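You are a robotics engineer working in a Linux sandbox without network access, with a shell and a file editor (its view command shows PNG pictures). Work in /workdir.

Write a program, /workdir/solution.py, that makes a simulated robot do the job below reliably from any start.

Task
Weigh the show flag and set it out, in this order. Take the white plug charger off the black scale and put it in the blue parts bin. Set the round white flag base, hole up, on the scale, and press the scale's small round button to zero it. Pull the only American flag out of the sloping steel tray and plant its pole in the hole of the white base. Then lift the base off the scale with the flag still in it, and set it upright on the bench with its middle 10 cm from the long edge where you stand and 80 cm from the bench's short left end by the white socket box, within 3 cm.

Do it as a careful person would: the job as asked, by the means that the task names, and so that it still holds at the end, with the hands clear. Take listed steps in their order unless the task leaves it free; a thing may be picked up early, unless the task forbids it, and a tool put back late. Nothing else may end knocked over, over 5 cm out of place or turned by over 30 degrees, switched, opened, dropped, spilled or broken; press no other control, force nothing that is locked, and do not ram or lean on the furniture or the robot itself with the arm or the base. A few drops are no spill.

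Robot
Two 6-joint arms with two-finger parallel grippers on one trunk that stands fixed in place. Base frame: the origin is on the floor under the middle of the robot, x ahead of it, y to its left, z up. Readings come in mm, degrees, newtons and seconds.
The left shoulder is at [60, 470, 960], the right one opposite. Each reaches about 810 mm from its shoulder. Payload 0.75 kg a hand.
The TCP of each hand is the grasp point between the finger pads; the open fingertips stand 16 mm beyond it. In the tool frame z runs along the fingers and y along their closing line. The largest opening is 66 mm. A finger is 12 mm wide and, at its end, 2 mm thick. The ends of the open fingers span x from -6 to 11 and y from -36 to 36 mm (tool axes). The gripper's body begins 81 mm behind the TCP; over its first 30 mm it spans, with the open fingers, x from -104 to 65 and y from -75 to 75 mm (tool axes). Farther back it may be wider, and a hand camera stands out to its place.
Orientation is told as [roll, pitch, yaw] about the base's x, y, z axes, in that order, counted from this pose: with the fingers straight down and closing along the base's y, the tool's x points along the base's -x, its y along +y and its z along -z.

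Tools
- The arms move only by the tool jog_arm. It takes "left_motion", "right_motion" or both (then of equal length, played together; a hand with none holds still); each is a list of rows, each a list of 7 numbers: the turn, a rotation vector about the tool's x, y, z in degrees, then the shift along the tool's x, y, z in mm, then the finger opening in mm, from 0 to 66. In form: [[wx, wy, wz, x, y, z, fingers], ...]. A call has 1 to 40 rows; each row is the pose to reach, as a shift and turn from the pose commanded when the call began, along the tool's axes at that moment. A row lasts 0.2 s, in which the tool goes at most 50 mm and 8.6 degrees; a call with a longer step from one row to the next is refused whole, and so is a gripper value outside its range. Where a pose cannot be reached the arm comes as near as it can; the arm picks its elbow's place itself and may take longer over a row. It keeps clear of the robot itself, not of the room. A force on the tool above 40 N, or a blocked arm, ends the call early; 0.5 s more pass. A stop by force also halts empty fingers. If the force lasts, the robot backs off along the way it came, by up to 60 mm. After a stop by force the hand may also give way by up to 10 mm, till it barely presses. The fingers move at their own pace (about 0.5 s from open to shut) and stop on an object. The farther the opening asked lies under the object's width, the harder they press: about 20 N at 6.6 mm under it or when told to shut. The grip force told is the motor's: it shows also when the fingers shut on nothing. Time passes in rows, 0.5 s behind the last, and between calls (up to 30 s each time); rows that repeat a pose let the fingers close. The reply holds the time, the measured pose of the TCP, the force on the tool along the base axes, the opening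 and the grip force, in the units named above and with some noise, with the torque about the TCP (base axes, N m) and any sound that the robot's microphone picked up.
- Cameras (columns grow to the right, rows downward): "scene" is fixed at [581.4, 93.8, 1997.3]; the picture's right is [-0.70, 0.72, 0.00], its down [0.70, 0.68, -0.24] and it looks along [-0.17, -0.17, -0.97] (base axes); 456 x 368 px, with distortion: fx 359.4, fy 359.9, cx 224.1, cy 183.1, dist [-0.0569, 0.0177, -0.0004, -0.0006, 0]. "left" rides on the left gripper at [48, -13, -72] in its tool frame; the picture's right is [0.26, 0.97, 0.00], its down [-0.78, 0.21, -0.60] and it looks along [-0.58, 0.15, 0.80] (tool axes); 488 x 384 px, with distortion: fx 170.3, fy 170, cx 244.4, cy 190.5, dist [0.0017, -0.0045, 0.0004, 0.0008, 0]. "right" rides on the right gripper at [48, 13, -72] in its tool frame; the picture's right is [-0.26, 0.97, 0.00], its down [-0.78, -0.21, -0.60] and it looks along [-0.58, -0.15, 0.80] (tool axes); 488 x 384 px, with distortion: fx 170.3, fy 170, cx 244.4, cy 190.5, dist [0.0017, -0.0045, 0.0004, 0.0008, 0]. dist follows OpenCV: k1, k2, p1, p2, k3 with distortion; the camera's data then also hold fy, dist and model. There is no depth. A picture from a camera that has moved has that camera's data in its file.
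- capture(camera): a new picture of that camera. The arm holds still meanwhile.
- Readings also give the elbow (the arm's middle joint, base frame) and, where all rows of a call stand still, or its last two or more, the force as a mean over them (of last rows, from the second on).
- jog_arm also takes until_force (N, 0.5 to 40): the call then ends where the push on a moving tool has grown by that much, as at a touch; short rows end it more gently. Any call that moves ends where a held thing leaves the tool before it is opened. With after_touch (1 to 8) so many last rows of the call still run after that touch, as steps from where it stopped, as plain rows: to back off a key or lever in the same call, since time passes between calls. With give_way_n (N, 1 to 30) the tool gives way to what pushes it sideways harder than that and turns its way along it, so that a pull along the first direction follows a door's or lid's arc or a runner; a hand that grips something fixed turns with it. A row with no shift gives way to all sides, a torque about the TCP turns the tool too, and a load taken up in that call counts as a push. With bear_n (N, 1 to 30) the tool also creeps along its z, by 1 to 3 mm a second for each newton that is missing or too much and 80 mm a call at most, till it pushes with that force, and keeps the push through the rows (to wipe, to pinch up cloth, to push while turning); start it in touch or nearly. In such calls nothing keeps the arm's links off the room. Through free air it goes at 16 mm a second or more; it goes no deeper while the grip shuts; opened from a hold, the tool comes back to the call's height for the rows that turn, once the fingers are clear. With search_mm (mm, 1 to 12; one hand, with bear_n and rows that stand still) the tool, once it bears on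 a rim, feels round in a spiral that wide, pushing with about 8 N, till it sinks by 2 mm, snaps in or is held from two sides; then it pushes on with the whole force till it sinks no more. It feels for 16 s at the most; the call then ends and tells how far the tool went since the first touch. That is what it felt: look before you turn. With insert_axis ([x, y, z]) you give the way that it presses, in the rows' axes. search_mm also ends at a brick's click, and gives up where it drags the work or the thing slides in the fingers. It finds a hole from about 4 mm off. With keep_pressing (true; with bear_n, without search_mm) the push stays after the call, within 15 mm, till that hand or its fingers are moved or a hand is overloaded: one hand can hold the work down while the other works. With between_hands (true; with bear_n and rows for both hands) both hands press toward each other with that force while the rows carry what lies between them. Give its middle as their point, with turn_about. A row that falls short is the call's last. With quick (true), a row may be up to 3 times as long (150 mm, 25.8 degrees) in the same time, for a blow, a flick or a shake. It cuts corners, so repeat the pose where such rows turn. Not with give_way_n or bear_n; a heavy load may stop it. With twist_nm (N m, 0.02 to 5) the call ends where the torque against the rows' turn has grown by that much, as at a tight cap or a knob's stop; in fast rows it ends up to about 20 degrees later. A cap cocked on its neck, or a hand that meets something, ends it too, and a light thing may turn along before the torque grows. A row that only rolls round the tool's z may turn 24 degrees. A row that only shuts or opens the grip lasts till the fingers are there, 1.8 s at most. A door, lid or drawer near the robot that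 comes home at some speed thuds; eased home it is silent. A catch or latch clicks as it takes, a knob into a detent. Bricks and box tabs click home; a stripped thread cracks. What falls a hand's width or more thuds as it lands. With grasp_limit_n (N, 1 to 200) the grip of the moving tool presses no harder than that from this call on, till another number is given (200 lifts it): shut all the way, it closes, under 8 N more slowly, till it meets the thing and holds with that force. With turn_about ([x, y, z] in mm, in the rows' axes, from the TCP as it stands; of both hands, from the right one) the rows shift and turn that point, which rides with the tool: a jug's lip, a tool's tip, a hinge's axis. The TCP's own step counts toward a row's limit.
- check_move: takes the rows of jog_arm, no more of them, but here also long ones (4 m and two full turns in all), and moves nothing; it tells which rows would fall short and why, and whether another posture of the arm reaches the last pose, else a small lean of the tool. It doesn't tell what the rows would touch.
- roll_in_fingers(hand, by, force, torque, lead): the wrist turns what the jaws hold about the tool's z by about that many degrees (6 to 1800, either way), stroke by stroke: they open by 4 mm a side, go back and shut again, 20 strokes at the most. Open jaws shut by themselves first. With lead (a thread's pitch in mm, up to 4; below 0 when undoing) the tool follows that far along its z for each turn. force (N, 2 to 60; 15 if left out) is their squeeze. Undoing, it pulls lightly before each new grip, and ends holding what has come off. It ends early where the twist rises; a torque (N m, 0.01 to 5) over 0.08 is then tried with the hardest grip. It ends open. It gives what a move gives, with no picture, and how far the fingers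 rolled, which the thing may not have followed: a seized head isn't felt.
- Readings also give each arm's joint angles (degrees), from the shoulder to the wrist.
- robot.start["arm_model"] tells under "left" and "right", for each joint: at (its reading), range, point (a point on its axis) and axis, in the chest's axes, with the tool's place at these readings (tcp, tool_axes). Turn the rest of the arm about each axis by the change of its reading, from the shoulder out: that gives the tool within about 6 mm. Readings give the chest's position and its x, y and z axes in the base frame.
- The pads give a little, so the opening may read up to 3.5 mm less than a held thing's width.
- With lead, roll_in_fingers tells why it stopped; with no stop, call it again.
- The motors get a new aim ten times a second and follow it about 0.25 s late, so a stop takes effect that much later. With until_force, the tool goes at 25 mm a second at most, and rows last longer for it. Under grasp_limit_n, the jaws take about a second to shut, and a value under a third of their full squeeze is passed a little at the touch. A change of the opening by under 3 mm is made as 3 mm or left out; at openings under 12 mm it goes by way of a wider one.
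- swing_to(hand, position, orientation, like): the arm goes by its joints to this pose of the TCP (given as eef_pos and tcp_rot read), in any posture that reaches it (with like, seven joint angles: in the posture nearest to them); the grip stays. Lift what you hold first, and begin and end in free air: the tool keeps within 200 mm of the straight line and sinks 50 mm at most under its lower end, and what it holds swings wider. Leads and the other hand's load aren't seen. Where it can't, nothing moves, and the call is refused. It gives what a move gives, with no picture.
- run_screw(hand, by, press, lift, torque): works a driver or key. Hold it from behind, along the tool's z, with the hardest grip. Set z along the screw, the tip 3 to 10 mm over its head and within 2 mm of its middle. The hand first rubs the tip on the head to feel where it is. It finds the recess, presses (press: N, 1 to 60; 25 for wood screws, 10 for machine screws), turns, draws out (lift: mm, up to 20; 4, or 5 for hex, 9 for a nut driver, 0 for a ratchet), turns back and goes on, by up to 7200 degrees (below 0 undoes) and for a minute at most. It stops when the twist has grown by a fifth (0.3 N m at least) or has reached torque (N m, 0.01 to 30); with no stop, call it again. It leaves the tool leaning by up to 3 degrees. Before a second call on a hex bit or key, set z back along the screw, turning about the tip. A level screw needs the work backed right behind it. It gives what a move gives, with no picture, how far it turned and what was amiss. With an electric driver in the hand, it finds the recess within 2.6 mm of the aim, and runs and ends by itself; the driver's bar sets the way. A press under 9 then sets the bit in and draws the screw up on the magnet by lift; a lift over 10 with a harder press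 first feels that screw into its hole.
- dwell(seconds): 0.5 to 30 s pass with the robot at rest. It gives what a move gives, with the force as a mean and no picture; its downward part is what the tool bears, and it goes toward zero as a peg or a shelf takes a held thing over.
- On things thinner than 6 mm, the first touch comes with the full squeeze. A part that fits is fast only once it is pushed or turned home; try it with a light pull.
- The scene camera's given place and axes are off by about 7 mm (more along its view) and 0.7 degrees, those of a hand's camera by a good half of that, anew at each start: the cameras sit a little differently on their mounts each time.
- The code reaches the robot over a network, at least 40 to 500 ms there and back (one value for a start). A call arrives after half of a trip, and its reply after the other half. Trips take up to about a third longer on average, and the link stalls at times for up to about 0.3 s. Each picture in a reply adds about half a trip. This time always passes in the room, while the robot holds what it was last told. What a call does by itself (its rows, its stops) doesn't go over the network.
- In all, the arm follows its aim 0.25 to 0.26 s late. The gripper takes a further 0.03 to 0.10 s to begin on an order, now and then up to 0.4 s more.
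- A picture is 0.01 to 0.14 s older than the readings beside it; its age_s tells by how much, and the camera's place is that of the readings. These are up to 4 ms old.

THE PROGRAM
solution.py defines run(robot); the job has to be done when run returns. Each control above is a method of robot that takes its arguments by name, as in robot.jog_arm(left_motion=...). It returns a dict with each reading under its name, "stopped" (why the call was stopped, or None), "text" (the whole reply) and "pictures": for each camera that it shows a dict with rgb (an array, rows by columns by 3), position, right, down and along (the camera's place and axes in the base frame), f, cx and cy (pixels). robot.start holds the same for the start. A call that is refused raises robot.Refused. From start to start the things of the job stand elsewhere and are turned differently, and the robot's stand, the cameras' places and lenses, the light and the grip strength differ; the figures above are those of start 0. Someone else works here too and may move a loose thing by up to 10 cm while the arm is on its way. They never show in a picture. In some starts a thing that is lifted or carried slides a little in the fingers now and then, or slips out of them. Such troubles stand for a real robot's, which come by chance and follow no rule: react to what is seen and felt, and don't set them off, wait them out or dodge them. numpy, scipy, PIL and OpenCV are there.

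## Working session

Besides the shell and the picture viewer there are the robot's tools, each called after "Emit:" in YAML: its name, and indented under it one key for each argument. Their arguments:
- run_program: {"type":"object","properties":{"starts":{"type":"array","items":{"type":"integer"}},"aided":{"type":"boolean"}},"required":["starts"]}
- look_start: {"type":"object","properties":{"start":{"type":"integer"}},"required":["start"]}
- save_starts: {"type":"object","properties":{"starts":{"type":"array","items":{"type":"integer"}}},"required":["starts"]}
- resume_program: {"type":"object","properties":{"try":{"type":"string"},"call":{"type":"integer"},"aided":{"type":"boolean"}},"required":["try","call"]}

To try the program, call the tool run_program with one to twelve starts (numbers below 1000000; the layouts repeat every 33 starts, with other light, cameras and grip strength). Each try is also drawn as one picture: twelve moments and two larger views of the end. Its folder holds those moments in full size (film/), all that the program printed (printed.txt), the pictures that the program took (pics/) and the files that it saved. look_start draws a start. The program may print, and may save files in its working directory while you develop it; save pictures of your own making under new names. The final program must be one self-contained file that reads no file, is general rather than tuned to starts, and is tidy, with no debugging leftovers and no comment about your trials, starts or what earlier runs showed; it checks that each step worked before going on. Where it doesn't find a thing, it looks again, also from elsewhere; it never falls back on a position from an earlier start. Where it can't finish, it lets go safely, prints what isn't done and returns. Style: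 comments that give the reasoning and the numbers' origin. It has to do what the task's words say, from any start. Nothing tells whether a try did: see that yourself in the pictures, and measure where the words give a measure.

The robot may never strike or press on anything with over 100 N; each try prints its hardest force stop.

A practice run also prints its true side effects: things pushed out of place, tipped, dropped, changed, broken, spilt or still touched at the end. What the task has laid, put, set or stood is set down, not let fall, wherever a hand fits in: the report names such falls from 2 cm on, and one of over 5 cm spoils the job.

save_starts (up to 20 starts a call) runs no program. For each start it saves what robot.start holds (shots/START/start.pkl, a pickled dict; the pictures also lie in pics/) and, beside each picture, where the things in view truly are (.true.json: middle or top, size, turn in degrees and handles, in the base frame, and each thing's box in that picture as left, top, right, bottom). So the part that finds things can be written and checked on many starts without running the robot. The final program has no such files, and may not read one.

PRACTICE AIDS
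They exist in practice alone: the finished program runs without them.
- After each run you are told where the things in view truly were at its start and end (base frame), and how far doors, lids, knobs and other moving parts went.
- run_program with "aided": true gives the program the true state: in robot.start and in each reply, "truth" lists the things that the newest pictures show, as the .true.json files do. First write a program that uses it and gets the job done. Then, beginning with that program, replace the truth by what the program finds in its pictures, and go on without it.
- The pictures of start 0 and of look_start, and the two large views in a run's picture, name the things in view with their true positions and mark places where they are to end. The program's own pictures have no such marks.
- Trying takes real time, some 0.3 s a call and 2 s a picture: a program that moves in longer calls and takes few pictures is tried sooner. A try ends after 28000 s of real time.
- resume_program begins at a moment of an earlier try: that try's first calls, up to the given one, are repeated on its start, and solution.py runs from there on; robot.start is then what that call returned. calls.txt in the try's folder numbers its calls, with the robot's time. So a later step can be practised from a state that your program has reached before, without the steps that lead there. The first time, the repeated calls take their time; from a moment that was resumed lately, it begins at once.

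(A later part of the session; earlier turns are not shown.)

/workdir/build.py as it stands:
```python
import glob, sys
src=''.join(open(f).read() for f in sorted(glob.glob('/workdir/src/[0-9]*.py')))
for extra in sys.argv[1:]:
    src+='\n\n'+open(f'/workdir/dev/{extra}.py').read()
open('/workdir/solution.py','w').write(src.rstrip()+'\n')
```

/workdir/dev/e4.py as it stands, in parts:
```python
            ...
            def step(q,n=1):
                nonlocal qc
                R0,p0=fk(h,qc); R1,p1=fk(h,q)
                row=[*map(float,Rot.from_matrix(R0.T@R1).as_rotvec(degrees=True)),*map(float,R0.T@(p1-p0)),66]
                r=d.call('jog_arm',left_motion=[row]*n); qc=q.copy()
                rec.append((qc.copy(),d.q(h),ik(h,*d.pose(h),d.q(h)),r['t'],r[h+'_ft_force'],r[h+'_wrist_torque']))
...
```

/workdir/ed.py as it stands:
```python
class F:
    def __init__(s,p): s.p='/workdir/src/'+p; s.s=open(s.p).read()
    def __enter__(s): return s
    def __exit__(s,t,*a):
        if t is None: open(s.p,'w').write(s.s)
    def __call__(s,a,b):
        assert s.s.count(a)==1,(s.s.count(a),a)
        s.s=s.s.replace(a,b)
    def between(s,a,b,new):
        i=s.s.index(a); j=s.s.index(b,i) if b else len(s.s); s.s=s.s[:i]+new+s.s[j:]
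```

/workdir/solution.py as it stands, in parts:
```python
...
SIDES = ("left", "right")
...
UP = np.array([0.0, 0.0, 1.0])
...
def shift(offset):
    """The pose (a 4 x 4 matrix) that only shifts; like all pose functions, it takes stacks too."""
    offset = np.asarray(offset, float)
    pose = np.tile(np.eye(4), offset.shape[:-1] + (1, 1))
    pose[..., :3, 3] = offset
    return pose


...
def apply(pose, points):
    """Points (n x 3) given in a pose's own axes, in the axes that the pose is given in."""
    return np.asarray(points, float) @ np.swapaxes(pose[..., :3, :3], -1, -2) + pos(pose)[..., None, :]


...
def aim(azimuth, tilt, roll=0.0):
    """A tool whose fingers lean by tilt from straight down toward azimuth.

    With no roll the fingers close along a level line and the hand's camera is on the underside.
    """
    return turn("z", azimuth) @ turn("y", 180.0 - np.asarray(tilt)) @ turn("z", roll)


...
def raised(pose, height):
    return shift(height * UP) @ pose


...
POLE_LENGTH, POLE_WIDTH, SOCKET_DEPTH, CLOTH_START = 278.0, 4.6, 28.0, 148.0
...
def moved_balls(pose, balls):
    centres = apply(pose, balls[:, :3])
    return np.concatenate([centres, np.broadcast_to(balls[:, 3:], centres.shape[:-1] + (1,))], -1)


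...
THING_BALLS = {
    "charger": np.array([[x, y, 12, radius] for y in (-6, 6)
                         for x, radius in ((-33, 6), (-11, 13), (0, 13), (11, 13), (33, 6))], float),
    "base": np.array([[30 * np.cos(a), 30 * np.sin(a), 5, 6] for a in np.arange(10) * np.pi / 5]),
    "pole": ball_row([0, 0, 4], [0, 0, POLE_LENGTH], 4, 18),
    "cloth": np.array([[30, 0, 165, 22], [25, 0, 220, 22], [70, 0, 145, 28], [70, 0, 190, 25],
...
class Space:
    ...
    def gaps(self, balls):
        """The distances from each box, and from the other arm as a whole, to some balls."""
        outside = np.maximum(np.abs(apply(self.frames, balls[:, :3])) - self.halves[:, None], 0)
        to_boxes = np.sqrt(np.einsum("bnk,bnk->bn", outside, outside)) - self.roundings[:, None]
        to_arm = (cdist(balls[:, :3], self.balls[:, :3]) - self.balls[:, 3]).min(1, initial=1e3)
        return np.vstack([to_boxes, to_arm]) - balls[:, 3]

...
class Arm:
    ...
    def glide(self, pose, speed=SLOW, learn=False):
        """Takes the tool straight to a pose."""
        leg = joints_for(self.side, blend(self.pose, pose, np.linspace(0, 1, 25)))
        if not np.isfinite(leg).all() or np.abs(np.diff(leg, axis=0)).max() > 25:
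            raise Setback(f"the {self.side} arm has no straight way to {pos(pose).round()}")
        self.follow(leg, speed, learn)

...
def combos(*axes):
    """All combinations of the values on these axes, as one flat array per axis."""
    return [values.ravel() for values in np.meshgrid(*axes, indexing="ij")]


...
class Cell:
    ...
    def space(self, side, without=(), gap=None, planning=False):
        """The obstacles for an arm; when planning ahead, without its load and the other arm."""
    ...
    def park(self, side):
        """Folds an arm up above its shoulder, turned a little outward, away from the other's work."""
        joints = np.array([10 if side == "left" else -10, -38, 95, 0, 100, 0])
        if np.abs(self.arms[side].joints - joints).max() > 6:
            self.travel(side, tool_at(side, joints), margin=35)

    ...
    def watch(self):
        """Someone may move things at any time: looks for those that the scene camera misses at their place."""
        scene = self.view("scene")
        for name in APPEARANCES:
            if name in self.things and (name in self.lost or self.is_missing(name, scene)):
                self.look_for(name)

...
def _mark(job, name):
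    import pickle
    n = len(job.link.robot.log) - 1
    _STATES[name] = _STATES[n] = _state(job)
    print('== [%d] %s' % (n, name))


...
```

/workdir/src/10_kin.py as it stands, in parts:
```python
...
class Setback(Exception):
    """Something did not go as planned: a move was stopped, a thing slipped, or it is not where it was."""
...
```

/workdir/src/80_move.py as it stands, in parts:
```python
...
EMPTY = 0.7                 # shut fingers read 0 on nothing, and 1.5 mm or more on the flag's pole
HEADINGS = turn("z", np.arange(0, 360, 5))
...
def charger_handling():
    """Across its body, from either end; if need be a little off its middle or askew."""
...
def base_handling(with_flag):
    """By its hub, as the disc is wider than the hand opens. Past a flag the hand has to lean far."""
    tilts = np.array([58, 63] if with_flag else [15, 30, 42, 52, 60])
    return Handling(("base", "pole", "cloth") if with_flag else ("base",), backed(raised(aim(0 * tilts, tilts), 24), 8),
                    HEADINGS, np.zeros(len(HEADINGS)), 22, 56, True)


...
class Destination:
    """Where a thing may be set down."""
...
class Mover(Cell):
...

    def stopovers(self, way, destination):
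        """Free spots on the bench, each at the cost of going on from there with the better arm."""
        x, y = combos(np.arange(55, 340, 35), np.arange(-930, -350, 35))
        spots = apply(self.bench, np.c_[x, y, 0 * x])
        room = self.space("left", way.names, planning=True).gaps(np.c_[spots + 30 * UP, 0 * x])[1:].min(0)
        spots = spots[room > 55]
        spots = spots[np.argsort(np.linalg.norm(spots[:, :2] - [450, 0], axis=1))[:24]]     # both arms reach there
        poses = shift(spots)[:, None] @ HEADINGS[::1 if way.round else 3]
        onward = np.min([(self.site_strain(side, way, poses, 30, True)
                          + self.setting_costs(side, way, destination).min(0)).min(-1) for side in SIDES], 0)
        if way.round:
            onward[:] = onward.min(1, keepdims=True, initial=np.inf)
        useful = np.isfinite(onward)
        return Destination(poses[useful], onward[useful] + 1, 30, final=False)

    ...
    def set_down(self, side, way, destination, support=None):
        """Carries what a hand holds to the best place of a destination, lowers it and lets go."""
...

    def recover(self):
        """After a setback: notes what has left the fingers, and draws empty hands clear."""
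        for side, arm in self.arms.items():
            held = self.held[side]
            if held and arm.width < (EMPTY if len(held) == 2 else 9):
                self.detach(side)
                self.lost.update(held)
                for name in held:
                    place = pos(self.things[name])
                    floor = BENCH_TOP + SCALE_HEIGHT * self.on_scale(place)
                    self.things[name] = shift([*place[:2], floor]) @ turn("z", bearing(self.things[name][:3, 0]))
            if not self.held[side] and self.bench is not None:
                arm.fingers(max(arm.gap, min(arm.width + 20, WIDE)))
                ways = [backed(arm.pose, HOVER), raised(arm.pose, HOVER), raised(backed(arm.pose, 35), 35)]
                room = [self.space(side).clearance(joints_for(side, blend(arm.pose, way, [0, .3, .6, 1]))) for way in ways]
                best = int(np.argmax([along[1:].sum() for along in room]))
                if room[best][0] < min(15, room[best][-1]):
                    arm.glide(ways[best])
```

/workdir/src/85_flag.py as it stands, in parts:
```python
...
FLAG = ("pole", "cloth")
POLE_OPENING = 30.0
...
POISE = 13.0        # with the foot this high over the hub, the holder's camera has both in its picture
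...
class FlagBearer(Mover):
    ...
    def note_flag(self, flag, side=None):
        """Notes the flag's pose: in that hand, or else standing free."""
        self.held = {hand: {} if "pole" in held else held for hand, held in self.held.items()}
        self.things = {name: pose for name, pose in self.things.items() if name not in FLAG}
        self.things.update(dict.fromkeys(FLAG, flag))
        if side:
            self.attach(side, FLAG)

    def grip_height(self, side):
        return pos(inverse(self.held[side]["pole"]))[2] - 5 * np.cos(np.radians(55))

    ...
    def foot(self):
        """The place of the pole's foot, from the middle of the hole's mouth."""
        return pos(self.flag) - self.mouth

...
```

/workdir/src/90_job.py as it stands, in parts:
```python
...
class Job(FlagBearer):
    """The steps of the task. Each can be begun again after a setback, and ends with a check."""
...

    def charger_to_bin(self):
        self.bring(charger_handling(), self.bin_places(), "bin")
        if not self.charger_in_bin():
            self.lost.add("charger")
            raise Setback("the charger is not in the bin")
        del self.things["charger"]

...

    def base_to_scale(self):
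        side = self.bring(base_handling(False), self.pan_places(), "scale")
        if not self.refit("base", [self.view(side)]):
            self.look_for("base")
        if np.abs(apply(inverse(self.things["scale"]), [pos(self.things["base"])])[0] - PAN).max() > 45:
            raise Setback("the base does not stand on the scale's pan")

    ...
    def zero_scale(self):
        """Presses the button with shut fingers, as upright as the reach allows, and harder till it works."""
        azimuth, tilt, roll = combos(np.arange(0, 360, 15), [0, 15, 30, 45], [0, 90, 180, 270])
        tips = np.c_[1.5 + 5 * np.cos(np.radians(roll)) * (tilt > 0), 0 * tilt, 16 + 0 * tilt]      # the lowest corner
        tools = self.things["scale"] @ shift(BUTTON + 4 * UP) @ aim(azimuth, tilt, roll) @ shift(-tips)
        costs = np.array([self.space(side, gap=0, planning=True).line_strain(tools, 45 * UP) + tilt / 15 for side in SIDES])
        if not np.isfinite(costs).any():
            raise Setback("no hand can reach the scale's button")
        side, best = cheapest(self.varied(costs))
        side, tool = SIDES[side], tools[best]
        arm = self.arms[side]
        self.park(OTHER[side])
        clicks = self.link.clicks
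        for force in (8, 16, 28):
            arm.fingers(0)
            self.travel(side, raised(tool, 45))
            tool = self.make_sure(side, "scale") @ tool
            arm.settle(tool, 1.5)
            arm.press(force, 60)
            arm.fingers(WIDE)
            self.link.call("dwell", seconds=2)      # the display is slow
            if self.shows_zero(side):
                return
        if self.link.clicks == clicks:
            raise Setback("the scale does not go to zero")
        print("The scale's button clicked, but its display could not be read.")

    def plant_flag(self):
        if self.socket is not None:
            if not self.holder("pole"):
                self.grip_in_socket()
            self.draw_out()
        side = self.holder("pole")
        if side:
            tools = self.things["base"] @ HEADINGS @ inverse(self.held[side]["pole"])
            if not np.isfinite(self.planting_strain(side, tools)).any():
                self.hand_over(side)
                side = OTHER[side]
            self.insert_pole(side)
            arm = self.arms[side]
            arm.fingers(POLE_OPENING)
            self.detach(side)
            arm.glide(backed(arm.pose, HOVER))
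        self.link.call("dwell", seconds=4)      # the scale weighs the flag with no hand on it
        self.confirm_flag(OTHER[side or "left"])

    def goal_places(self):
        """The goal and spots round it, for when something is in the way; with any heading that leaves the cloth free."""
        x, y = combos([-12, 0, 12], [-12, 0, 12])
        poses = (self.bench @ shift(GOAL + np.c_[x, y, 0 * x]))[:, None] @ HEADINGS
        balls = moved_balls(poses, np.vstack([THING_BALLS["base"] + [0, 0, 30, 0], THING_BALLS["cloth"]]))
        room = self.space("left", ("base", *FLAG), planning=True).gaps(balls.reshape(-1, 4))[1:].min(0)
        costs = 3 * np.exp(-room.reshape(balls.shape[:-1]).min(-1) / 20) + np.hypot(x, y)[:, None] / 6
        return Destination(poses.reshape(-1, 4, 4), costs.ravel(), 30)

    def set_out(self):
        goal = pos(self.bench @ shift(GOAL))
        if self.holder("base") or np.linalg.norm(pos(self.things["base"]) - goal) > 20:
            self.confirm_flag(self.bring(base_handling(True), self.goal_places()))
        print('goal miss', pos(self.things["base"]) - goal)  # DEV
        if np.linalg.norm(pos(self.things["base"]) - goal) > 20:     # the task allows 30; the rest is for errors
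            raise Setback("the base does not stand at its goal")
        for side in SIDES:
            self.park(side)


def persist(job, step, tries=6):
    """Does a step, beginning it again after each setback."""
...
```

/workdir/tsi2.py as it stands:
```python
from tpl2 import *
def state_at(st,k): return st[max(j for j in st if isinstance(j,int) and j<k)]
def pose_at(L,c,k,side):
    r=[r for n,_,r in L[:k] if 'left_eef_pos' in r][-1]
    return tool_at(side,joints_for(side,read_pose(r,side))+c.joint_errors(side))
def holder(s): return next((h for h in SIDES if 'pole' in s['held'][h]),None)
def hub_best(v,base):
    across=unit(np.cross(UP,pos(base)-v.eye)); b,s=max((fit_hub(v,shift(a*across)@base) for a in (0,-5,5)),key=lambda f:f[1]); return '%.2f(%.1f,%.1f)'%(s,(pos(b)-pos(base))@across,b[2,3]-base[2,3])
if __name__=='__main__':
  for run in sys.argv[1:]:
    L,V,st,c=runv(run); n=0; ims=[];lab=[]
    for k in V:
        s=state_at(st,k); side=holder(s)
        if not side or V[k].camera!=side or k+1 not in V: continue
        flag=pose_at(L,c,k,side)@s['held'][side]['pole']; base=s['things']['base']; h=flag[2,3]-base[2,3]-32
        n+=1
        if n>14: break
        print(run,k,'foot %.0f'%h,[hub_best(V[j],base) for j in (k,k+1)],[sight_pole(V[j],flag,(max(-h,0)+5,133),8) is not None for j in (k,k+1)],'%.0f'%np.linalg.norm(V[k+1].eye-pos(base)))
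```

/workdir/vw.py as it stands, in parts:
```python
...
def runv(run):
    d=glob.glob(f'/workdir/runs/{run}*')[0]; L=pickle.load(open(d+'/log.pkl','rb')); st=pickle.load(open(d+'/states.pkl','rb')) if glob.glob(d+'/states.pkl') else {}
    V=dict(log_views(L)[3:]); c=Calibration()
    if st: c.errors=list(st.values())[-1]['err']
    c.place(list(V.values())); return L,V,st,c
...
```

```bash
cd /workdir && python - <<'E'
from ed import F
with F('80_move.py') as r:
    r.between("    def stopovers(","        spots = spots[np.argsort(",'''    def crowding(self, poses, names):
        """How near things at each of these poses come to others on the bench: about 1 where they touch."""
        balls = moved_balls(poses, np.vstack([THING_BALLS[name] for name in names]))
        room = self.space("left", names, planning=True).gaps(balls.reshape(-1, 4))[1:].min(0)
        return np.exp(-room.reshape(balls.shape[:-1]).min(-1) / 20)

    def free_spots(self, names):
        """Spots on the bench's front strip with room for a thing and the fingers round it."""
        x, y = combos(np.arange(55, 340, 35), np.arange(-930, -350, 35))
        spots = apply(self.bench, np.c_[x, y, 0 * x])
        return spots[self.space("left", names, planning=True).gaps(np.c_[spots + 30 * UP, 0 * x])[1:].min(0) > 55]

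    def stopovers(self, way, destination):
        """Free spots on the bench, each at the cost of going on from there with the better arm."""
        spots = self.free_spots(way.names)
''')
with F('85_flag.py') as r:
    r('''    def grip_height(self, side):''','''    def recover(self):
        """Before anything else a held pole is drawn out of the base; one that has slipped early is in its socket."""
        side = self.holder("pole")
        if side and self.socket is not None and self.arms[side].width < EMPTY:
            self.note_flag(self.socket)
        elif side and "base" in self.things and np.linalg.norm(self.foot[:2]) < 15 and self.foot[2] < 5:
            self.arms[side].glide(raised(self.arms[side].pose, POISE - self.foot[2]))
        super().recover()

    def grip_height(self, side):''')
with F('90_job.py') as r:
    r('''        balls = moved_balls(poses, np.vstack([THING_BALLS["base"] + [0, 0, 30, 0], THING_BALLS["cloth"]]))
        room = self.space("left", ("base", *FLAG), planning=True).gaps(balls.reshape(-1, 4))[1:].min(0)
        costs = 3 * np.exp(-room.reshape(balls.shape[:-1]).min(-1) / 20) + np.hypot(x, y)[:, None] / 6
''','''        costs = 3 * self.crowding(poses, ("base", *FLAG)) + np.hypot(x, y)[:, None] / 6
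''')
    r('''    def charger_to_bin(self):
''','''    def charger_to_bin(self):
        self.watch()
''')
    r('''    def base_to_scale(self):
''','''    def base_to_scale(self):
        self.watch()
''')
    r('''        azimuth, tilt, roll = combos(np.arange(0, 360, 15), [0, 15, 30, 45], [0, 90, 180, 270])
''','''        self.watch()
        azimuth, tilt, roll = combos(np.arange(0, 360, 15), [0, 15, 30, 45], [0, 90, 180, 270])
''')
    r('''    def plant_flag(self):
''','''    def plant_flag(self):
        self.watch()
''')
    r('''    def set_out(self):
''','''    def set_out(self):
        self.watch()
''')
    r.between('''        for side in SIDES:
            self.park(side)


def persist''',None,'''
    def clear_hands(self):
        """Sets down on a free spot whatever a step that failed has left in a hand, and parks the arms."""
        for side in SIDES:
            if held := self.held[side]:
                poses = (shift(self.free_spots(held))[:, None] @ HEADINGS[::3]).reshape(-1, 4, 4)
                way = charger_handling() if "charger" in held else base_handling("pole" in held)
                if way.names[0] not in held:        # a flag by itself is laid flat
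                    way = replace(way, names=FLAG, width=POLE_WIDTH, release=POLE_OPENING, round=False)
                    poses = raised(poses, 22) @ aim(0, -25) @ held["pole"]
                self.set_down(side, way, Destination(poses, 3 * self.crowding(poses, way.names), 30))
        if self.bench is not None:
            for side in SIDES:
                self.park(side)

    def persist(self, step, tries=6):
        """Does a step, beginning it again after each setback; tells whether it was done in the end."""
        for self.setbacks in range(tries):
            try:
                if self.setbacks:
                    self.recover()
                step()
                return True
            except (Setback, ValueError) as setback:        # the latter from a fit with too little to go by
                print(f"Setback: {setback}.")
        return False


def run(robot):
    job = Job(robot)
    steps = [(job.survey, "finding the things"),
             (job.charger_to_bin, "putting the charger into the bin"),
             (job.base_to_scale, "setting the base on the scale"),
             (job.zero_scale, "zeroing the scale"),
             (job.plant_flag, "planting the flag in the base"),
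             (job.set_out, "setting the base with the flag at its place on the bench")]
    while steps and job.persist(steps[0][0]):
        _mark(job, steps[0][0].__name__)  # DEV
        steps.pop(0)
    if not job.persist(job.clear_hands):
        steps.append((job.clear_hands, "letting go and taking the hands clear"))
    print("Not done: " + "; ".join(words for _, words in steps) + "." if steps else "The job is done.")
''')
open('build.py','w').write('''import glob, sys, re
src=''.join(open(f).read() for f in sorted(glob.glob('/workdir/src/[0-9]*.py')))
if not sys.argv[1:]: src=''.join(l for l in src.splitlines(True) if not l.rstrip().endswith('# DEV'))
for extra in sys.argv[1:]:
    src+='\\n\\n'+open(f'/workdir/dev/{extra}.py').read()
open('/workdir/solution.py','w').write(src.rstrip()+'\\n')
''')
E
sed -i 's/^    except Exception: print.*/    except Exception: print(_tb.format_exc()[-900:])/' dev/log.py
python build.py state log && python -c "import solution" && python - <<'E'
from tsi2 import *
L,V,st,c=runv('024_start3'); print(L[571][2].keys(), {k:v for k,v in L[571][2].items() if k not in ('text','truth') and not k.startswith(('left_','right_','chest'))})
E
```

```text
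dict_keys(['stopped', 'text', 't', 'left_eef_pos', 'left_tcp_rot', 'left_ft_force', 'left_wrist_torque', 'left_finger_gap', 'left_gripper_force', 'left_joint angles', 'left_elbow', 'left hand out of reach, approached as far as the arm can', 'right_eef_pos', 'right_tcp_rot', 'right_ft_force', 'right_wrist_torque', 'right_finger_gap', 'right_gripper_force', 'right_joint angles', 'right_elbow', "left joints allow a turn about the tool's z of", 'the left forearm leant on something, up to 11 N', 'chest position', 'chest axes', 'truth', 'pictures']) {'stopped': None, 't': 803.3, 'left hand out of reach, approached as far as the arm can': 'row 1 (row 1: the arm would meet the other arm; short by 6.0 mm and 2.0 degrees)', "left joints allow a turn about the tool's z of": [290.0, -50.0], 'the left forearm leant on something, up to 11 N': '', 'pictures': {}}
```

```bash
cd /workdir && python - <<'E'
from ed import F
with F('50_arm.py') as r:
    r('''                raise Setback(f"{self.side} arm: {reply['stopped']}")
''','''                raise Setback(f"{self.side} arm: {reply['stopped']}")
            if "leant on" in reply["text"]:
                raise Setback(f"the {self.side} arm has met something")
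''')
E
python build.py state log
```

```text
(no output)
```

Emit:
run_program:
  starts: [3,13,10,16,11,18]
  aided: true

```text
start 3: the program ran to its end; ended at 528 s after 249 calls; force stops 0; side effects: none; picture: runs/026_start3/film.png
truly, at the start (base frame, mm): plug charger middle [480.0, 198.0, 820.0], turned 90.0 degrees; parts bin middle [419.0, 328.0, 822.0], turned -92.0 degrees; flag desk stand middle [586.0, -91.0, 806.0], turned 7.0 degrees; kitchen scale pan top [508.0, 178.0, 808.0], turned -90.0 degrees; kitchen scale tare button middle [404.0, 123.0, 809.0], slid to -0.0 (shut 0.0, open 2.0); small american flag middle [539.0, -380.0, 1082.0], turned -57.0 degrees; white stand's hole top [586.0, -91.0, 797.0], turned 7.0 degrees; demo bench top [710.0, 60.0, 790.0], turned 90.0 degrees; flag cloth middle [500.0, -428.0, 1110.0], its own corners [[541.0, -386.0, 1093.0], [463.0, -461.0, 1035.0], [428.0, -397.0, 1094.0], [540.0, -410.0, 1191.0]], 41% lying open; locating pin middle [524.0, -518.0, 951.0], turned 90.0 degrees; locating pin middle [524.0, -534.0, 947.0], turned 90.0 degrees; locating pin middle [524.0, -550.0, 943.0], turned 90.0 degrees; locating pin middle [524.0, -566.0, 939.0], turned 90.0 degrees; degreaser spray middle [410.0, 650.0, 925.0], turned -70.0 degrees; locating pin middle [524.0, -582.0, 934.0], turned 90.0 degrees; sponge bowl middle [410.0, 475.0, 815.0], turned 90.0 degrees
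truly, at the end (base frame, mm): plug charger middle [424.0, 334.0, 815.0], turned 95.0 degrees; parts bin middle [419.0, 328.0, 822.0], turned -91.0 degrees; flag desk stand middle [423.0, -53.0, 806.0], turned -6.0 degrees; kitchen scale pan top [508.0, 178.0, 808.0], turned -90.0 degrees; kitchen scale tare button middle [404.0, 123.0, 809.0], slid to -0.0 (shut 0.0, open 2.0); small american flag middle [428.0, -49.0, 937.0], turned 99.0 degrees; white stand's hole top [423.0, -53.0, 797.0], turned -6.0 degrees; demo bench top [710.0, 60.0, 790.0], turned 90.0 degrees; degreaser spray middle [410.0, 650.0, 925.0], turned -70.0 degrees; sponge bowl middle [410.0, 475.0, 815.0], turned 90.0 degrees
truly, parts that move: kitchen scale tare button slides from 0 (shut) to 2 (open) mm: -0 at the start, -0 to 2 on the way, -0 at the end; degreaser spray trigger turns from 0 (shut) to 20 (open) degrees: -0 at the start, -0 to -0 on the way, -0 at the end; turntable plate turns from 0 (shut) to 360 (open) degrees: 0.3 at the start, 0.3 to 0.3 on the way, 0.3 at the end
== [63] survey
white 2087
== [85] charger_to_bin
== [127] base_to_scale
   [135] heard: click
zero 0.9285143
== [140] zero_scale
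 pull -0 pull 7 pull 13 pull 20 pull 26   foot 1 0.4   foot 1 1.7
   sight base [-1.78  0.4 ] foot [ 0.31 -0.4 ] rise -3.3 hi 3.0 dist 172 cross -77  0.8 -0.2/2.6>2.1
   sight base [0.04 0.44] foot [0.02 1.27] rise 0.3 hi 3.0 dist 173 cross -77  -0.6 -1.3/0.5>0.1
   sight base [1.02 0.12] foot [ 0.14 -0.5 ] rise 0.2 hi 3.0 dist 173 cross -78  1.0 -1.4/-3.1>-7.3  0.9 -1.0/-19.5>-22.7
   deep 1 [array([-2.68,  3.14, 23.97])]
== [224] plant_flag
goal miss [-4.3   3.78 -1.98]
== [247] set_out
The job is done.
calls 249 pics 62 cpu 21

start 13: the program ran to its end; ended at 442 s after 255 calls; force stops 0; side effects: none; picture: runs/026_start13/film.png
truly, at the start (base frame, mm): plug charger middle [430.0, -161.0, 820.0], turned 90.0 degrees; parts bin middle [380.0, -31.0, 822.0], turned -90.0 degrees; flag desk stand middle [570.0, -356.0, 806.0], turned 73.0 degrees; kitchen scale pan top [458.0, -181.0, 808.0], turned -90.0 degrees; kitchen scale tare button middle [354.0, -236.0, 809.0], slid to -0.0 (shut 0.0, open 2.0); small american flag middle [490.0, -730.0, 1082.0], turned -57.0 degrees; white stand's hole top [570.0, -356.0, 797.0], turned 73.0 degrees; demo bench top [660.0, -290.0, 790.0], turned 90.0 degrees; degreaser spray trigger middle [347.0, 335.0, 1015.0], turned to -0.0 degrees (shut 0.0, open 20.0); degreaser spray middle [360.0, 300.0, 925.0], turned -70.0 degrees; flag cloth middle [450.0, -777.0, 1110.0], its own corners [[492.0, -736.0, 1093.0], [414.0, -811.0, 1035.0], [378.0, -747.0, 1094.0], [490.0, -760.0, 1191.0]], 41% lying open; lid middle [350.0, 620.0, 818.0], turned 100.0 degrees; flag cloth middle [674.0, 309.0, 968.0], its own corners [[715.0, 323.0, 949.0], [640.0, 285.0, 889.0], [633.0, 373.0, 940.0],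 [711.0, 321.0, 1050.0]], 37% lying open
truly, at the end (base frame, mm): plug charger middle [381.0, -26.0, 815.0], turned 97.0 degrees; parts bin middle [380.0, -31.0, 822.0], turned -90.0 degrees; flag desk stand middle [390.0, -408.0, 806.0], turned 46.0 degrees; kitchen scale pan top [458.0, -181.0, 808.0], turned -90.0 degrees; kitchen scale tare button middle [354.0, -236.0, 809.0], slid to -0.0 (shut 0.0, open 2.0); small american flag middle [397.0, -408.0, 937.0], turned 14.0 degrees; white stand's hole top [390.0, -408.0, 797.0], turned 46.0 degrees; demo bench top [660.0, -290.0, 790.0], turned 90.0 degrees; flag cloth middle [413.0, -453.0, 971.0], its own corners [[401.0, -407.0, 949.0], [433.0, -502.0, 898.0], [351.0, -491.0, 943.0], [406.0, -408.0, 1050.0]], 48% lying open
truly, parts that move: kitchen scale tare button slides from 0 (shut) to 2 (open) mm: -0 at the start, -0 to 2 on the way, -0 at the end; degreaser spray trigger turns from 0 (shut) to 20 (open) degrees: -0 at the start, -0 to -0 on the way, -0 at the end; turntable plate turns from 0 (shut) to 360 (open) degrees: 0.3 at the start, 0.3 to 0.3 on the way, 0.3 at the end
Setback: jog_arm was refused: 66.1 is not a number from 0 to 66.
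== [61] survey
white 2255
== [82] charger_to_bin
   look_for base
Setback: the base has been moved.
== [111] base_to_scale
   [118] heard: click
zero 0.7709719
== [123] zero_scale
 pull -0 pull 6 pull 11 pull 16 pull 21 pull 27   foot 1 -2.5   foot 1 -1.0
   sight base [0.05 1.07] foot [-0.11  0.43] rise 2.1 hi -2.1 dist 236 cross 75  0.6 0.1/-1.2>-1.4
   sight base [-0.19  0.05] foot [-0.41 -0.32] rise 0.4 hi -1.9 dist 236 cross 75  -0.1 0.2/-0.1>-1.0
   sight base [ 0.35 -0.39] foot [0.17 0.25] rise -0.1 hi -2.4 dist 236 cross 74  -0.3 -0.2/-1.0>-1.1
   sight base [0.97 0.8 ] foot [-0.23 -0.31] rise 0.0 hi -2.5 dist 236 cross 73  0.5 1.0/-1.1>-1.2
   sight base [0.16 0.91] foot [-0.43  0.05] rise 0.1 hi -2.6 dist 235 cross 73  -0.5 -0.7/-1.1>-1.3
   sight base [1.54 1.97] foot [ 0.11 -0.07] rise -0.1 hi -2.4 dist 233 cross 73  0.2 -0.7/-1.1>-1.4
   sight base [0.78 1.83] foot [ 0.15 -0.07] rise -0.2 hi -2.3 dist 232 cross 72  -0.7 1.2/-1.6>-1.6
   sight base [1.53 0.93] foot [-0.34  0.36] rise 0.8 hi -2.3 dist 232 cross 70  0.7 1.3/-3.0>-6.0  0.5 0.4/-16.3>-22.2
   deep 2 [array([ 0.73,  0.81, 19.83]), array([ 0.5 , -0.42, 21.82])]
== [233] plant_flag
goal miss [ 6.41 -3.25 -1.45]
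== [252] set_out
The job is done.
calls 254 pics 73 cpu 17

start 10: the program ran to its end; ended at 567 s after 232 calls; force stops 0; side effects: none; picture: runs/026_start10/film.png
truly, at the start (base frame, mm): plug charger middle [581.0, 120.0, 820.0], turned 90.0 degrees; parts bin middle [493.0, 292.0, 822.0], turned -85.0 degrees; flag desk stand middle [605.0, -131.0, 806.0], turned -21.0 degrees; kitchen scale pan top [609.0, 100.0, 808.0], turned -90.0 degrees; kitchen scale tare button middle [505.0, 45.0, 809.0], slid to -0.0 (shut 0.0, open 2.0); small american flag middle [539.0, -380.0, 1082.0], turned -57.0 degrees; white stand's hole top [605.0, -131.0, 797.0], turned -21.0 degrees; demo bench top [710.0, 60.0, 790.0], turned 90.0 degrees; flag cloth middle [500.0, -428.0, 1110.0], its own corners [[541.0, -386.0, 1093.0], [463.0, -461.0, 1035.0], [428.0, -397.0, 1094.0], [540.0, -410.0, 1191.0]], 41% lying open; locating pin middle [524.0, -518.0, 951.0], turned 90.0 degrees; locating pin middle [524.0, -534.0, 947.0], turned 90.0 degrees; locating pin middle [524.0, -550.0, 943.0], turned 90.0 degrees; degreaser spray middle [410.0, 650.0, 925.0], turned -70.0 degrees; locating pin middle [524.0, -582.0, 934.0], turned 90.0 degrees; sponge bowl middle [410.0, 475.0, 815.0], turned 90.0 degrees; bolt middle [492.0, 307.0, 803.0], turned 5.0 degrees
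truly, at the end (base frame, mm): plug charger middle [499.0, 298.0, 815.0], turned 83.0 degrees; parts bin middle [493.0, 292.0, 822.0], turned -85.0 degrees; flag desk stand middle [425.0, -59.0, 806.0], turned -8.0 degrees; kitchen scale pan top [609.0, 100.0, 808.0], turned -90.0 degrees; kitchen scale tare button middle [505.0, 45.0, 809.0], slid to -0.0 (shut 0.0, open 2.0); small american flag middle [430.0, -57.0, 937.0], turned 68.0 degrees; white stand's hole top [425.0, -59.0, 797.0], turned -8.0 degrees; demo bench top [710.0, 60.0, 790.0], turned 90.0 degrees; sponge bowl middle [410.0, 475.0, 815.0], turned 90.0 degrees
truly, parts that move: kitchen scale tare button slides from 0 (shut) to 2 (open) mm: -0 at the start, -0 to 2 on the way, -0 at the end; degreaser spray trigger turns from 0 (shut) to 20 (open) degrees: -0 at the start, -0 to -0 on the way, -0 at the end; turntable plate turns from 0 (shut) to 360 (open) degrees: 0.4 at the start, 0.4 to 0.4 on the way, 0.4 at the end
== [62] survey
white 2089
== [82] charger_to_bin
== [125] base_to_scale
   [133] heard: click
zero 0.9130724
== [138] zero_scale
 pull 0 pull 6 pull 12 pull 18 pull 25   foot 1 1.1   foot 1 -0.6
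   sight base [-1.47 -0.03] foot [-0.06  0.6 ] rise -0.7 hi 0.5 dist 152 cross -85  0.5 0.0/-2.5>-5.7  0.3 0.1/-17.4>-22.5
   deep 1 [array([-0.81,  0.55, 24.91]), array([-0.87,  0.32, 26.09])]
   look_for base
== [208] plant_flag
goal miss [-7.44 -3.7  -0.79]
== [230] set_out
The job is done.
calls 232 pics 59 cpu 20

start 16: the program ran to its end; ended at 610 s after 240 calls; force stops 0; side effects: none; picture: runs/026_start16/film.png
truly, at the start (base frame, mm): plug charger middle [576.0, 120.0, 820.0], turned 90.0 degrees; parts bin middle [535.0, 266.0, 822.0], turned 90.0 degrees; flag desk stand middle [556.0, -134.0, 806.0], turned -137.0 degrees; kitchen scale pan top [604.0, 100.0, 808.0], turned -90.0 degrees; kitchen scale tare button middle [500.0, 45.0, 809.0], slid to -0.0 (shut 0.0, open 2.0); small american flag middle [539.0, -380.0, 1082.0], turned -57.0 degrees; white stand's hole top [556.0, -134.0, 797.0], turned -137.0 degrees; demo bench top [710.0, 60.0, 790.0], turned 90.0 degrees; degreaser spray middle [410.0, 650.0, 925.0], turned -70.0 degrees; flag cloth middle [500.0, -427.0, 1110.0], its own corners [[542.0, -386.0, 1093.0], [463.0, -461.0, 1035.0], [428.0, -397.0, 1094.0], [540.0, -410.0, 1191.0]], 41% lying open; sponge bowl middle [410.0, 475.0, 815.0], turned 90.0 degrees
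truly, at the end (base frame, mm): plug charger middle [528.0, 278.0, 812.0], turned 72.0 degrees; parts bin middle [535.0, 266.0, 822.0], turned 90.0 degrees; flag desk stand middle [422.0, -55.0, 806.0], turned -92.0 degrees; kitchen scale pan top [604.0, 100.0, 808.0], turned -90.0 degrees; kitchen scale tare button middle [500.0, 45.0, 809.0], slid to -0.0 (shut 0.0, open 2.0); small american flag middle [426.0, -58.0, 937.0], turned 77.0 degrees; white stand's hole top [422.0, -55.0, 797.0], turned -92.0 degrees; demo bench top [710.0, 60.0, 790.0], turned 90.0 degrees; sponge bowl middle [410.0, 475.0, 815.0], turned 90.0 degrees
truly, parts that move: kitchen scale tare button slides from 0 (shut) to 2 (open) mm: -0 at the start, -0 to 2 on the way, -0 at the end; degreaser spray trigger turns from 0 (shut) to 20 (open) degrees: -0 at the start, -0 to -0 on the way, -0 at the end; turntable plate turns from 0 (shut) to 360 (open) degrees: 0.3 at the start, 0.3 to 0.3 on the way, 0.3 at the end
== [63] survey
white 1865
== [83] charger_to_bin
   [99] STOP stopped in row 14 (right hand): the held thing left the tool; the commanded pose is now the measured one
Setback: right arm: stopped in row 14 (right hand): the held thing left the tool; the commanded pose is now the measured one.
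   look_for base
== [129] base_to_scale
   [137] heard: click
zero 0.91709757
== [142] zero_scale
 pull 0 pull 6 pull 11 pull 17 pull 24   foot 1 -0.1Setback: the flag's pole is not to be seen.
   foot 1 -3.1
   sight base [-2.51  2.45] foot [-0.88  1.31] rise -1.9 hi 2.8 dist 157 cross -89  0.8 -0.0/-3.3>-8.1  -0.1 -0.0/-19.5>-23.8
   deep 1 [array([-0.46,  0.27, 27.11]), array([-1.03, -0.39, 27.9 ])]
   look_for base
== [218] plant_flag
goal miss [-13.36   0.96  -0.82]
== [238] set_out
The job is done.
calls 240 pics 64 cpu 19

start 11: the program ran to its end; ended at 613 s after 278 calls; force stops 0; side effects: none; picture: runs/026_start11/film.png
truly, at the start (base frame, mm): plug charger middle [464.0, -230.0, 820.0], turned 90.0 degrees; parts bin middle [388.0, -75.0, 822.0], turned -98.0 degrees; flag desk stand middle [454.0, -398.0, 806.0], turned -24.0 degrees; kitchen scale pan top [492.0, -250.0, 808.0], turned -90.0 degrees; kitchen scale tare button middle [388.0, -305.0, 809.0], slid to -0.0 (shut 0.0, open 2.0); small american flag middle [490.0, -730.0, 1082.0], turned -57.0 degrees; white stand's hole top [454.0, -398.0, 797.0], turned -24.0 degrees; demo bench top [660.0, -290.0, 790.0], turned 90.0 degrees; degreaser spray trigger middle [347.0, 335.0, 1015.0], turned to -0.0 degrees (shut 0.0, open 20.0); degreaser spray middle [360.0, 300.0, 925.0], turned -70.0 degrees; lid middle [350.0, 620.0, 818.0], turned 100.0 degrees; flag cloth middle [674.0, 309.0, 968.0], its own corners [[715.0, 323.0, 949.0], [640.0, 285.0, 889.0], [633.0, 373.0, 940.0], [711.0, 321.0, 1050.0]], 37% lying open
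truly, at the end (base frame, mm): plug charger middle [391.0, -73.0, 816.0], turned 85.0 degrees; parts bin middle [388.0, -75.0, 822.0], turned -98.0 degrees; flag desk stand middle [387.0, -404.0, 806.0], turned -54.0 degrees; kitchen scale pan top [492.0, -250.0, 808.0], turned -90.0 degrees; kitchen scale tare button middle [388.0, -305.0, 809.0], slid to -0.0 (shut 0.0, open 2.0); small american flag middle [386.0, -411.0, 937.0], turned 1.0 degrees; white stand's hole top [387.0, -404.0, 797.0], turned -54.0 degrees; demo bench top [660.0, -290.0, 790.0], turned 90.0 degrees; flag cloth middle [391.0, -459.0, 969.0], its own corners [[391.0, -411.0, 949.0], [404.0, -509.0, 895.0], [324.0, -483.0, 937.0], [390.0, -417.0, 1051.0]], 48% lying open
truly, parts that move: kitchen scale tare button slides from 0 (shut) to 2 (open) mm: -0 at the start, -0 to 2 on the way, -0 at the end; degreaser spray trigger turns from 0 (shut) to 20 (open) degrees: -0 at the start, -0 to -0 on the way, -0 at the end; turntable plate turns from 0 (shut) to 360 (open) degrees: 0.3 at the start, 0.3 to 0.3 on the way, 0.3 at the end
[143] charger_to_bin
   [145] left hand out of reach, approached as far as the arm can: row 1 (row 1: joint 5 at its end (1 is at the shoulder); short by 26.0 mm and 8.0 degrees)
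   [150] left hand out of reach, approached as far as the arm can: row 1 (row 1: joint 5 at its end (1 is at the shoulder); short by 28.0 mm and 7.0 degrees)
   [154] STOP stopped in row 5 (right hand): the held thing left the tool; the commanded pose is now the measured one
Setback: right arm: stopped in row 5 (right hand): the held thing left the tool; the commanded pose is now the measured one.
   look_for base
   [162] left hand out of reach, approached as far as the arm can: row 1 (row 1: joint 5 at its end (1 is at the shoulder); short by 28.0 mm and 7.0 degrees)
   [167] left hand out of reach, approached as far as the arm can: row 1 (row 1: joint 5 at its end (1 is at the shoulder); short by 28.0 mm and 7.0 degrees)
   [177] left hand out of reach, approached as far as the arm can: row 1 (row 1: joint 5 at its end (1 is at the shoulder); short by 26.0 mm and 7.0 degrees)
== [182] base_to_scale
   [184] left hand out of reach, approached as far as the arm can: row 1 (row 1: joint 5 at its end (1 is at the shoulder); short by 25.0 mm and 7.0 degrees)
   [189] left hand out of reach, approached as far as the arm can: row 1 (row 1: joint 5 at its end (1 is at the shoulder); short by 25.0 mm and 7.0 degrees)
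   [192] heard: click
zero 0.10406826
zero 0.9404526
== [199] zero_scale
   [201] left hand out of reach, approached as far as the arm can: row 1 (row 1: joint 5 at its end (1 is at the shoulder); short by 25.0 mm and 7.0 degrees)
 pull 0 pull 5 pull 12 pull 19 pull 26   foot 1 -0.1   [222] left hand out of reach, approached as far as the arm can: row 1 (row 1: joint 5 at its end (1 is at the shoulder); short by 25.0 mm and 6.0 degrees)
   foot 1 -2.1   [230] left hand out of reach, approached as far as the arm can: row 1 (row 1: joint 5 at its end (1 is at the shoulder); short by 21.0 mm and 4.0 degrees)
   [231] left hand out of reach, approached as far as the arm can: row 1 (row 1: joint 5 at its end (1 is at the shoulder); short by 39.0 mm and 8.0 degrees)
   look_for base

   sight base [-0.19 -0.41] foot [-0.95  0.12] rise 0.3 hi 0.6 dist 285 cross 63  0.9 0.2/-2.4>-6.4  0.9 1.5/-21.8>-24.3
   deep 1 [array([-0.29,  1.65, 24.49]), array([ 0.62,  0.57, 24.13])]
== [257] plant_flag
goal miss [ 2.02 -0.56 -1.62]
== [276] set_out
The job is done.
calls 278 pics 85 cpu 27

start 18: the program ran to its end; ended at 548 s after 215 calls; force stops 0; side effects: none; picture: runs/026_start18/film.png
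truly, at the start (base frame, mm): plug charger middle [558.0, 20.0, 820.0], turned 90.0 degrees; parts bin middle [458.0, 176.0, 822.0], turned 84.0 degrees; flag desk stand middle [647.0, -202.0, 806.0], turned -116.0 degrees; kitchen scale pan top [586.0, 0.0, 808.0], turned -90.0 degrees; kitchen scale tare button middle [482.0, -55.0, 809.0], slid to -0.0 (shut 0.0, open 2.0); small american flag middle [539.0, -480.0, 1082.0], turned -57.0 degrees; white stand's hole top [647.0, -202.0, 797.0], turned -116.0 degrees; demo bench top [710.0, -40.0, 790.0], turned 90.0 degrees; degreaser spray trigger middle [397.0, 585.0, 1015.0], turned to -0.0 degrees (shut 0.0, open 20.0); flag cloth middle [500.0, -527.0, 1110.0], its own corners [[542.0, -486.0, 1093.0], [463.0, -561.0, 1035.0], [428.0, -497.0, 1094.0], [540.0, -510.0, 1191.0]], 41% lying open; degreaser spray middle [410.0, 550.0, 925.0], turned -70.0 degrees; sponge bowl middle [410.0, 375.0, 815.0], turned 90.0 degrees
truly, at the end (base frame, mm): plug charger middle [454.0, 190.0, 811.0], turned 92.0 degrees; parts bin middle [458.0, 176.0, 822.0], turned 84.0 degrees; flag desk stand middle [436.0, -153.0, 806.0], turned -107.0 degrees; kitchen scale pan top [586.0, 0.0, 808.0], turned -90.0 degrees; kitchen scale tare button middle [482.0, -55.0, 809.0], slid to -0.0 (shut 0.0, open 2.0); small american flag middle [439.0, -158.0, 937.0], turned 18.0 degrees; white stand's hole top [436.0, -153.0, 797.0], turned -107.0 degrees; demo bench top [710.0, -40.0, 790.0], turned 90.0 degrees; flag cloth middle [458.0, -204.0, 969.0], its own corners [[443.0, -158.0, 949.0], [484.0, -248.0, 896.0], [401.0, -247.0, 939.0], [445.0, -163.0, 1050.0]], 48% lying open
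truly, parts that move: kitchen scale tare button slides from 0 (shut) to 2 (open) mm: -0 at the start, -0 to 2 on the way, -0 at the end; degreaser spray trigger turns from 0 (shut) to 20 (open) degrees: -0 at the start, -0 to -0 on the way, -0 at the end; turntable plate turns from 0 (shut) to 360 (open) degrees: 0.3 at the start, 0.3 to 0.3 on the way, 0.3 at the end
== [64] survey
   look_for charger
Setback: the charger has been moved.
white 2013
== [113] charger_to_bin
   look_for base
== [136] base_to_scale
   [143] heard: click
zero 0.16769941
zero 0.941297
== [150] zero_scale
 pull 0 pull 9 pull 17 pull 25   foot 1 -2.5   foot 1 -1.0
   sight base [-4.22 -2.88] foot [-0.65 -0.38] rise -1.4 hi 1.0 dist 172 cross 82  0.1 0.7/-3.0>-6.4  0.2 0.2/-21.6>-23.6
   deep 2 [array([-0.61, -1.79, 26.34]), array([ 0.29, -0.83, 26.72])]
== [195] plant_flag
goal miss [ 2.4   4.35 -0.73]
== [212] set_out
The job is done.
calls 215 pics 63 cpu 21
```

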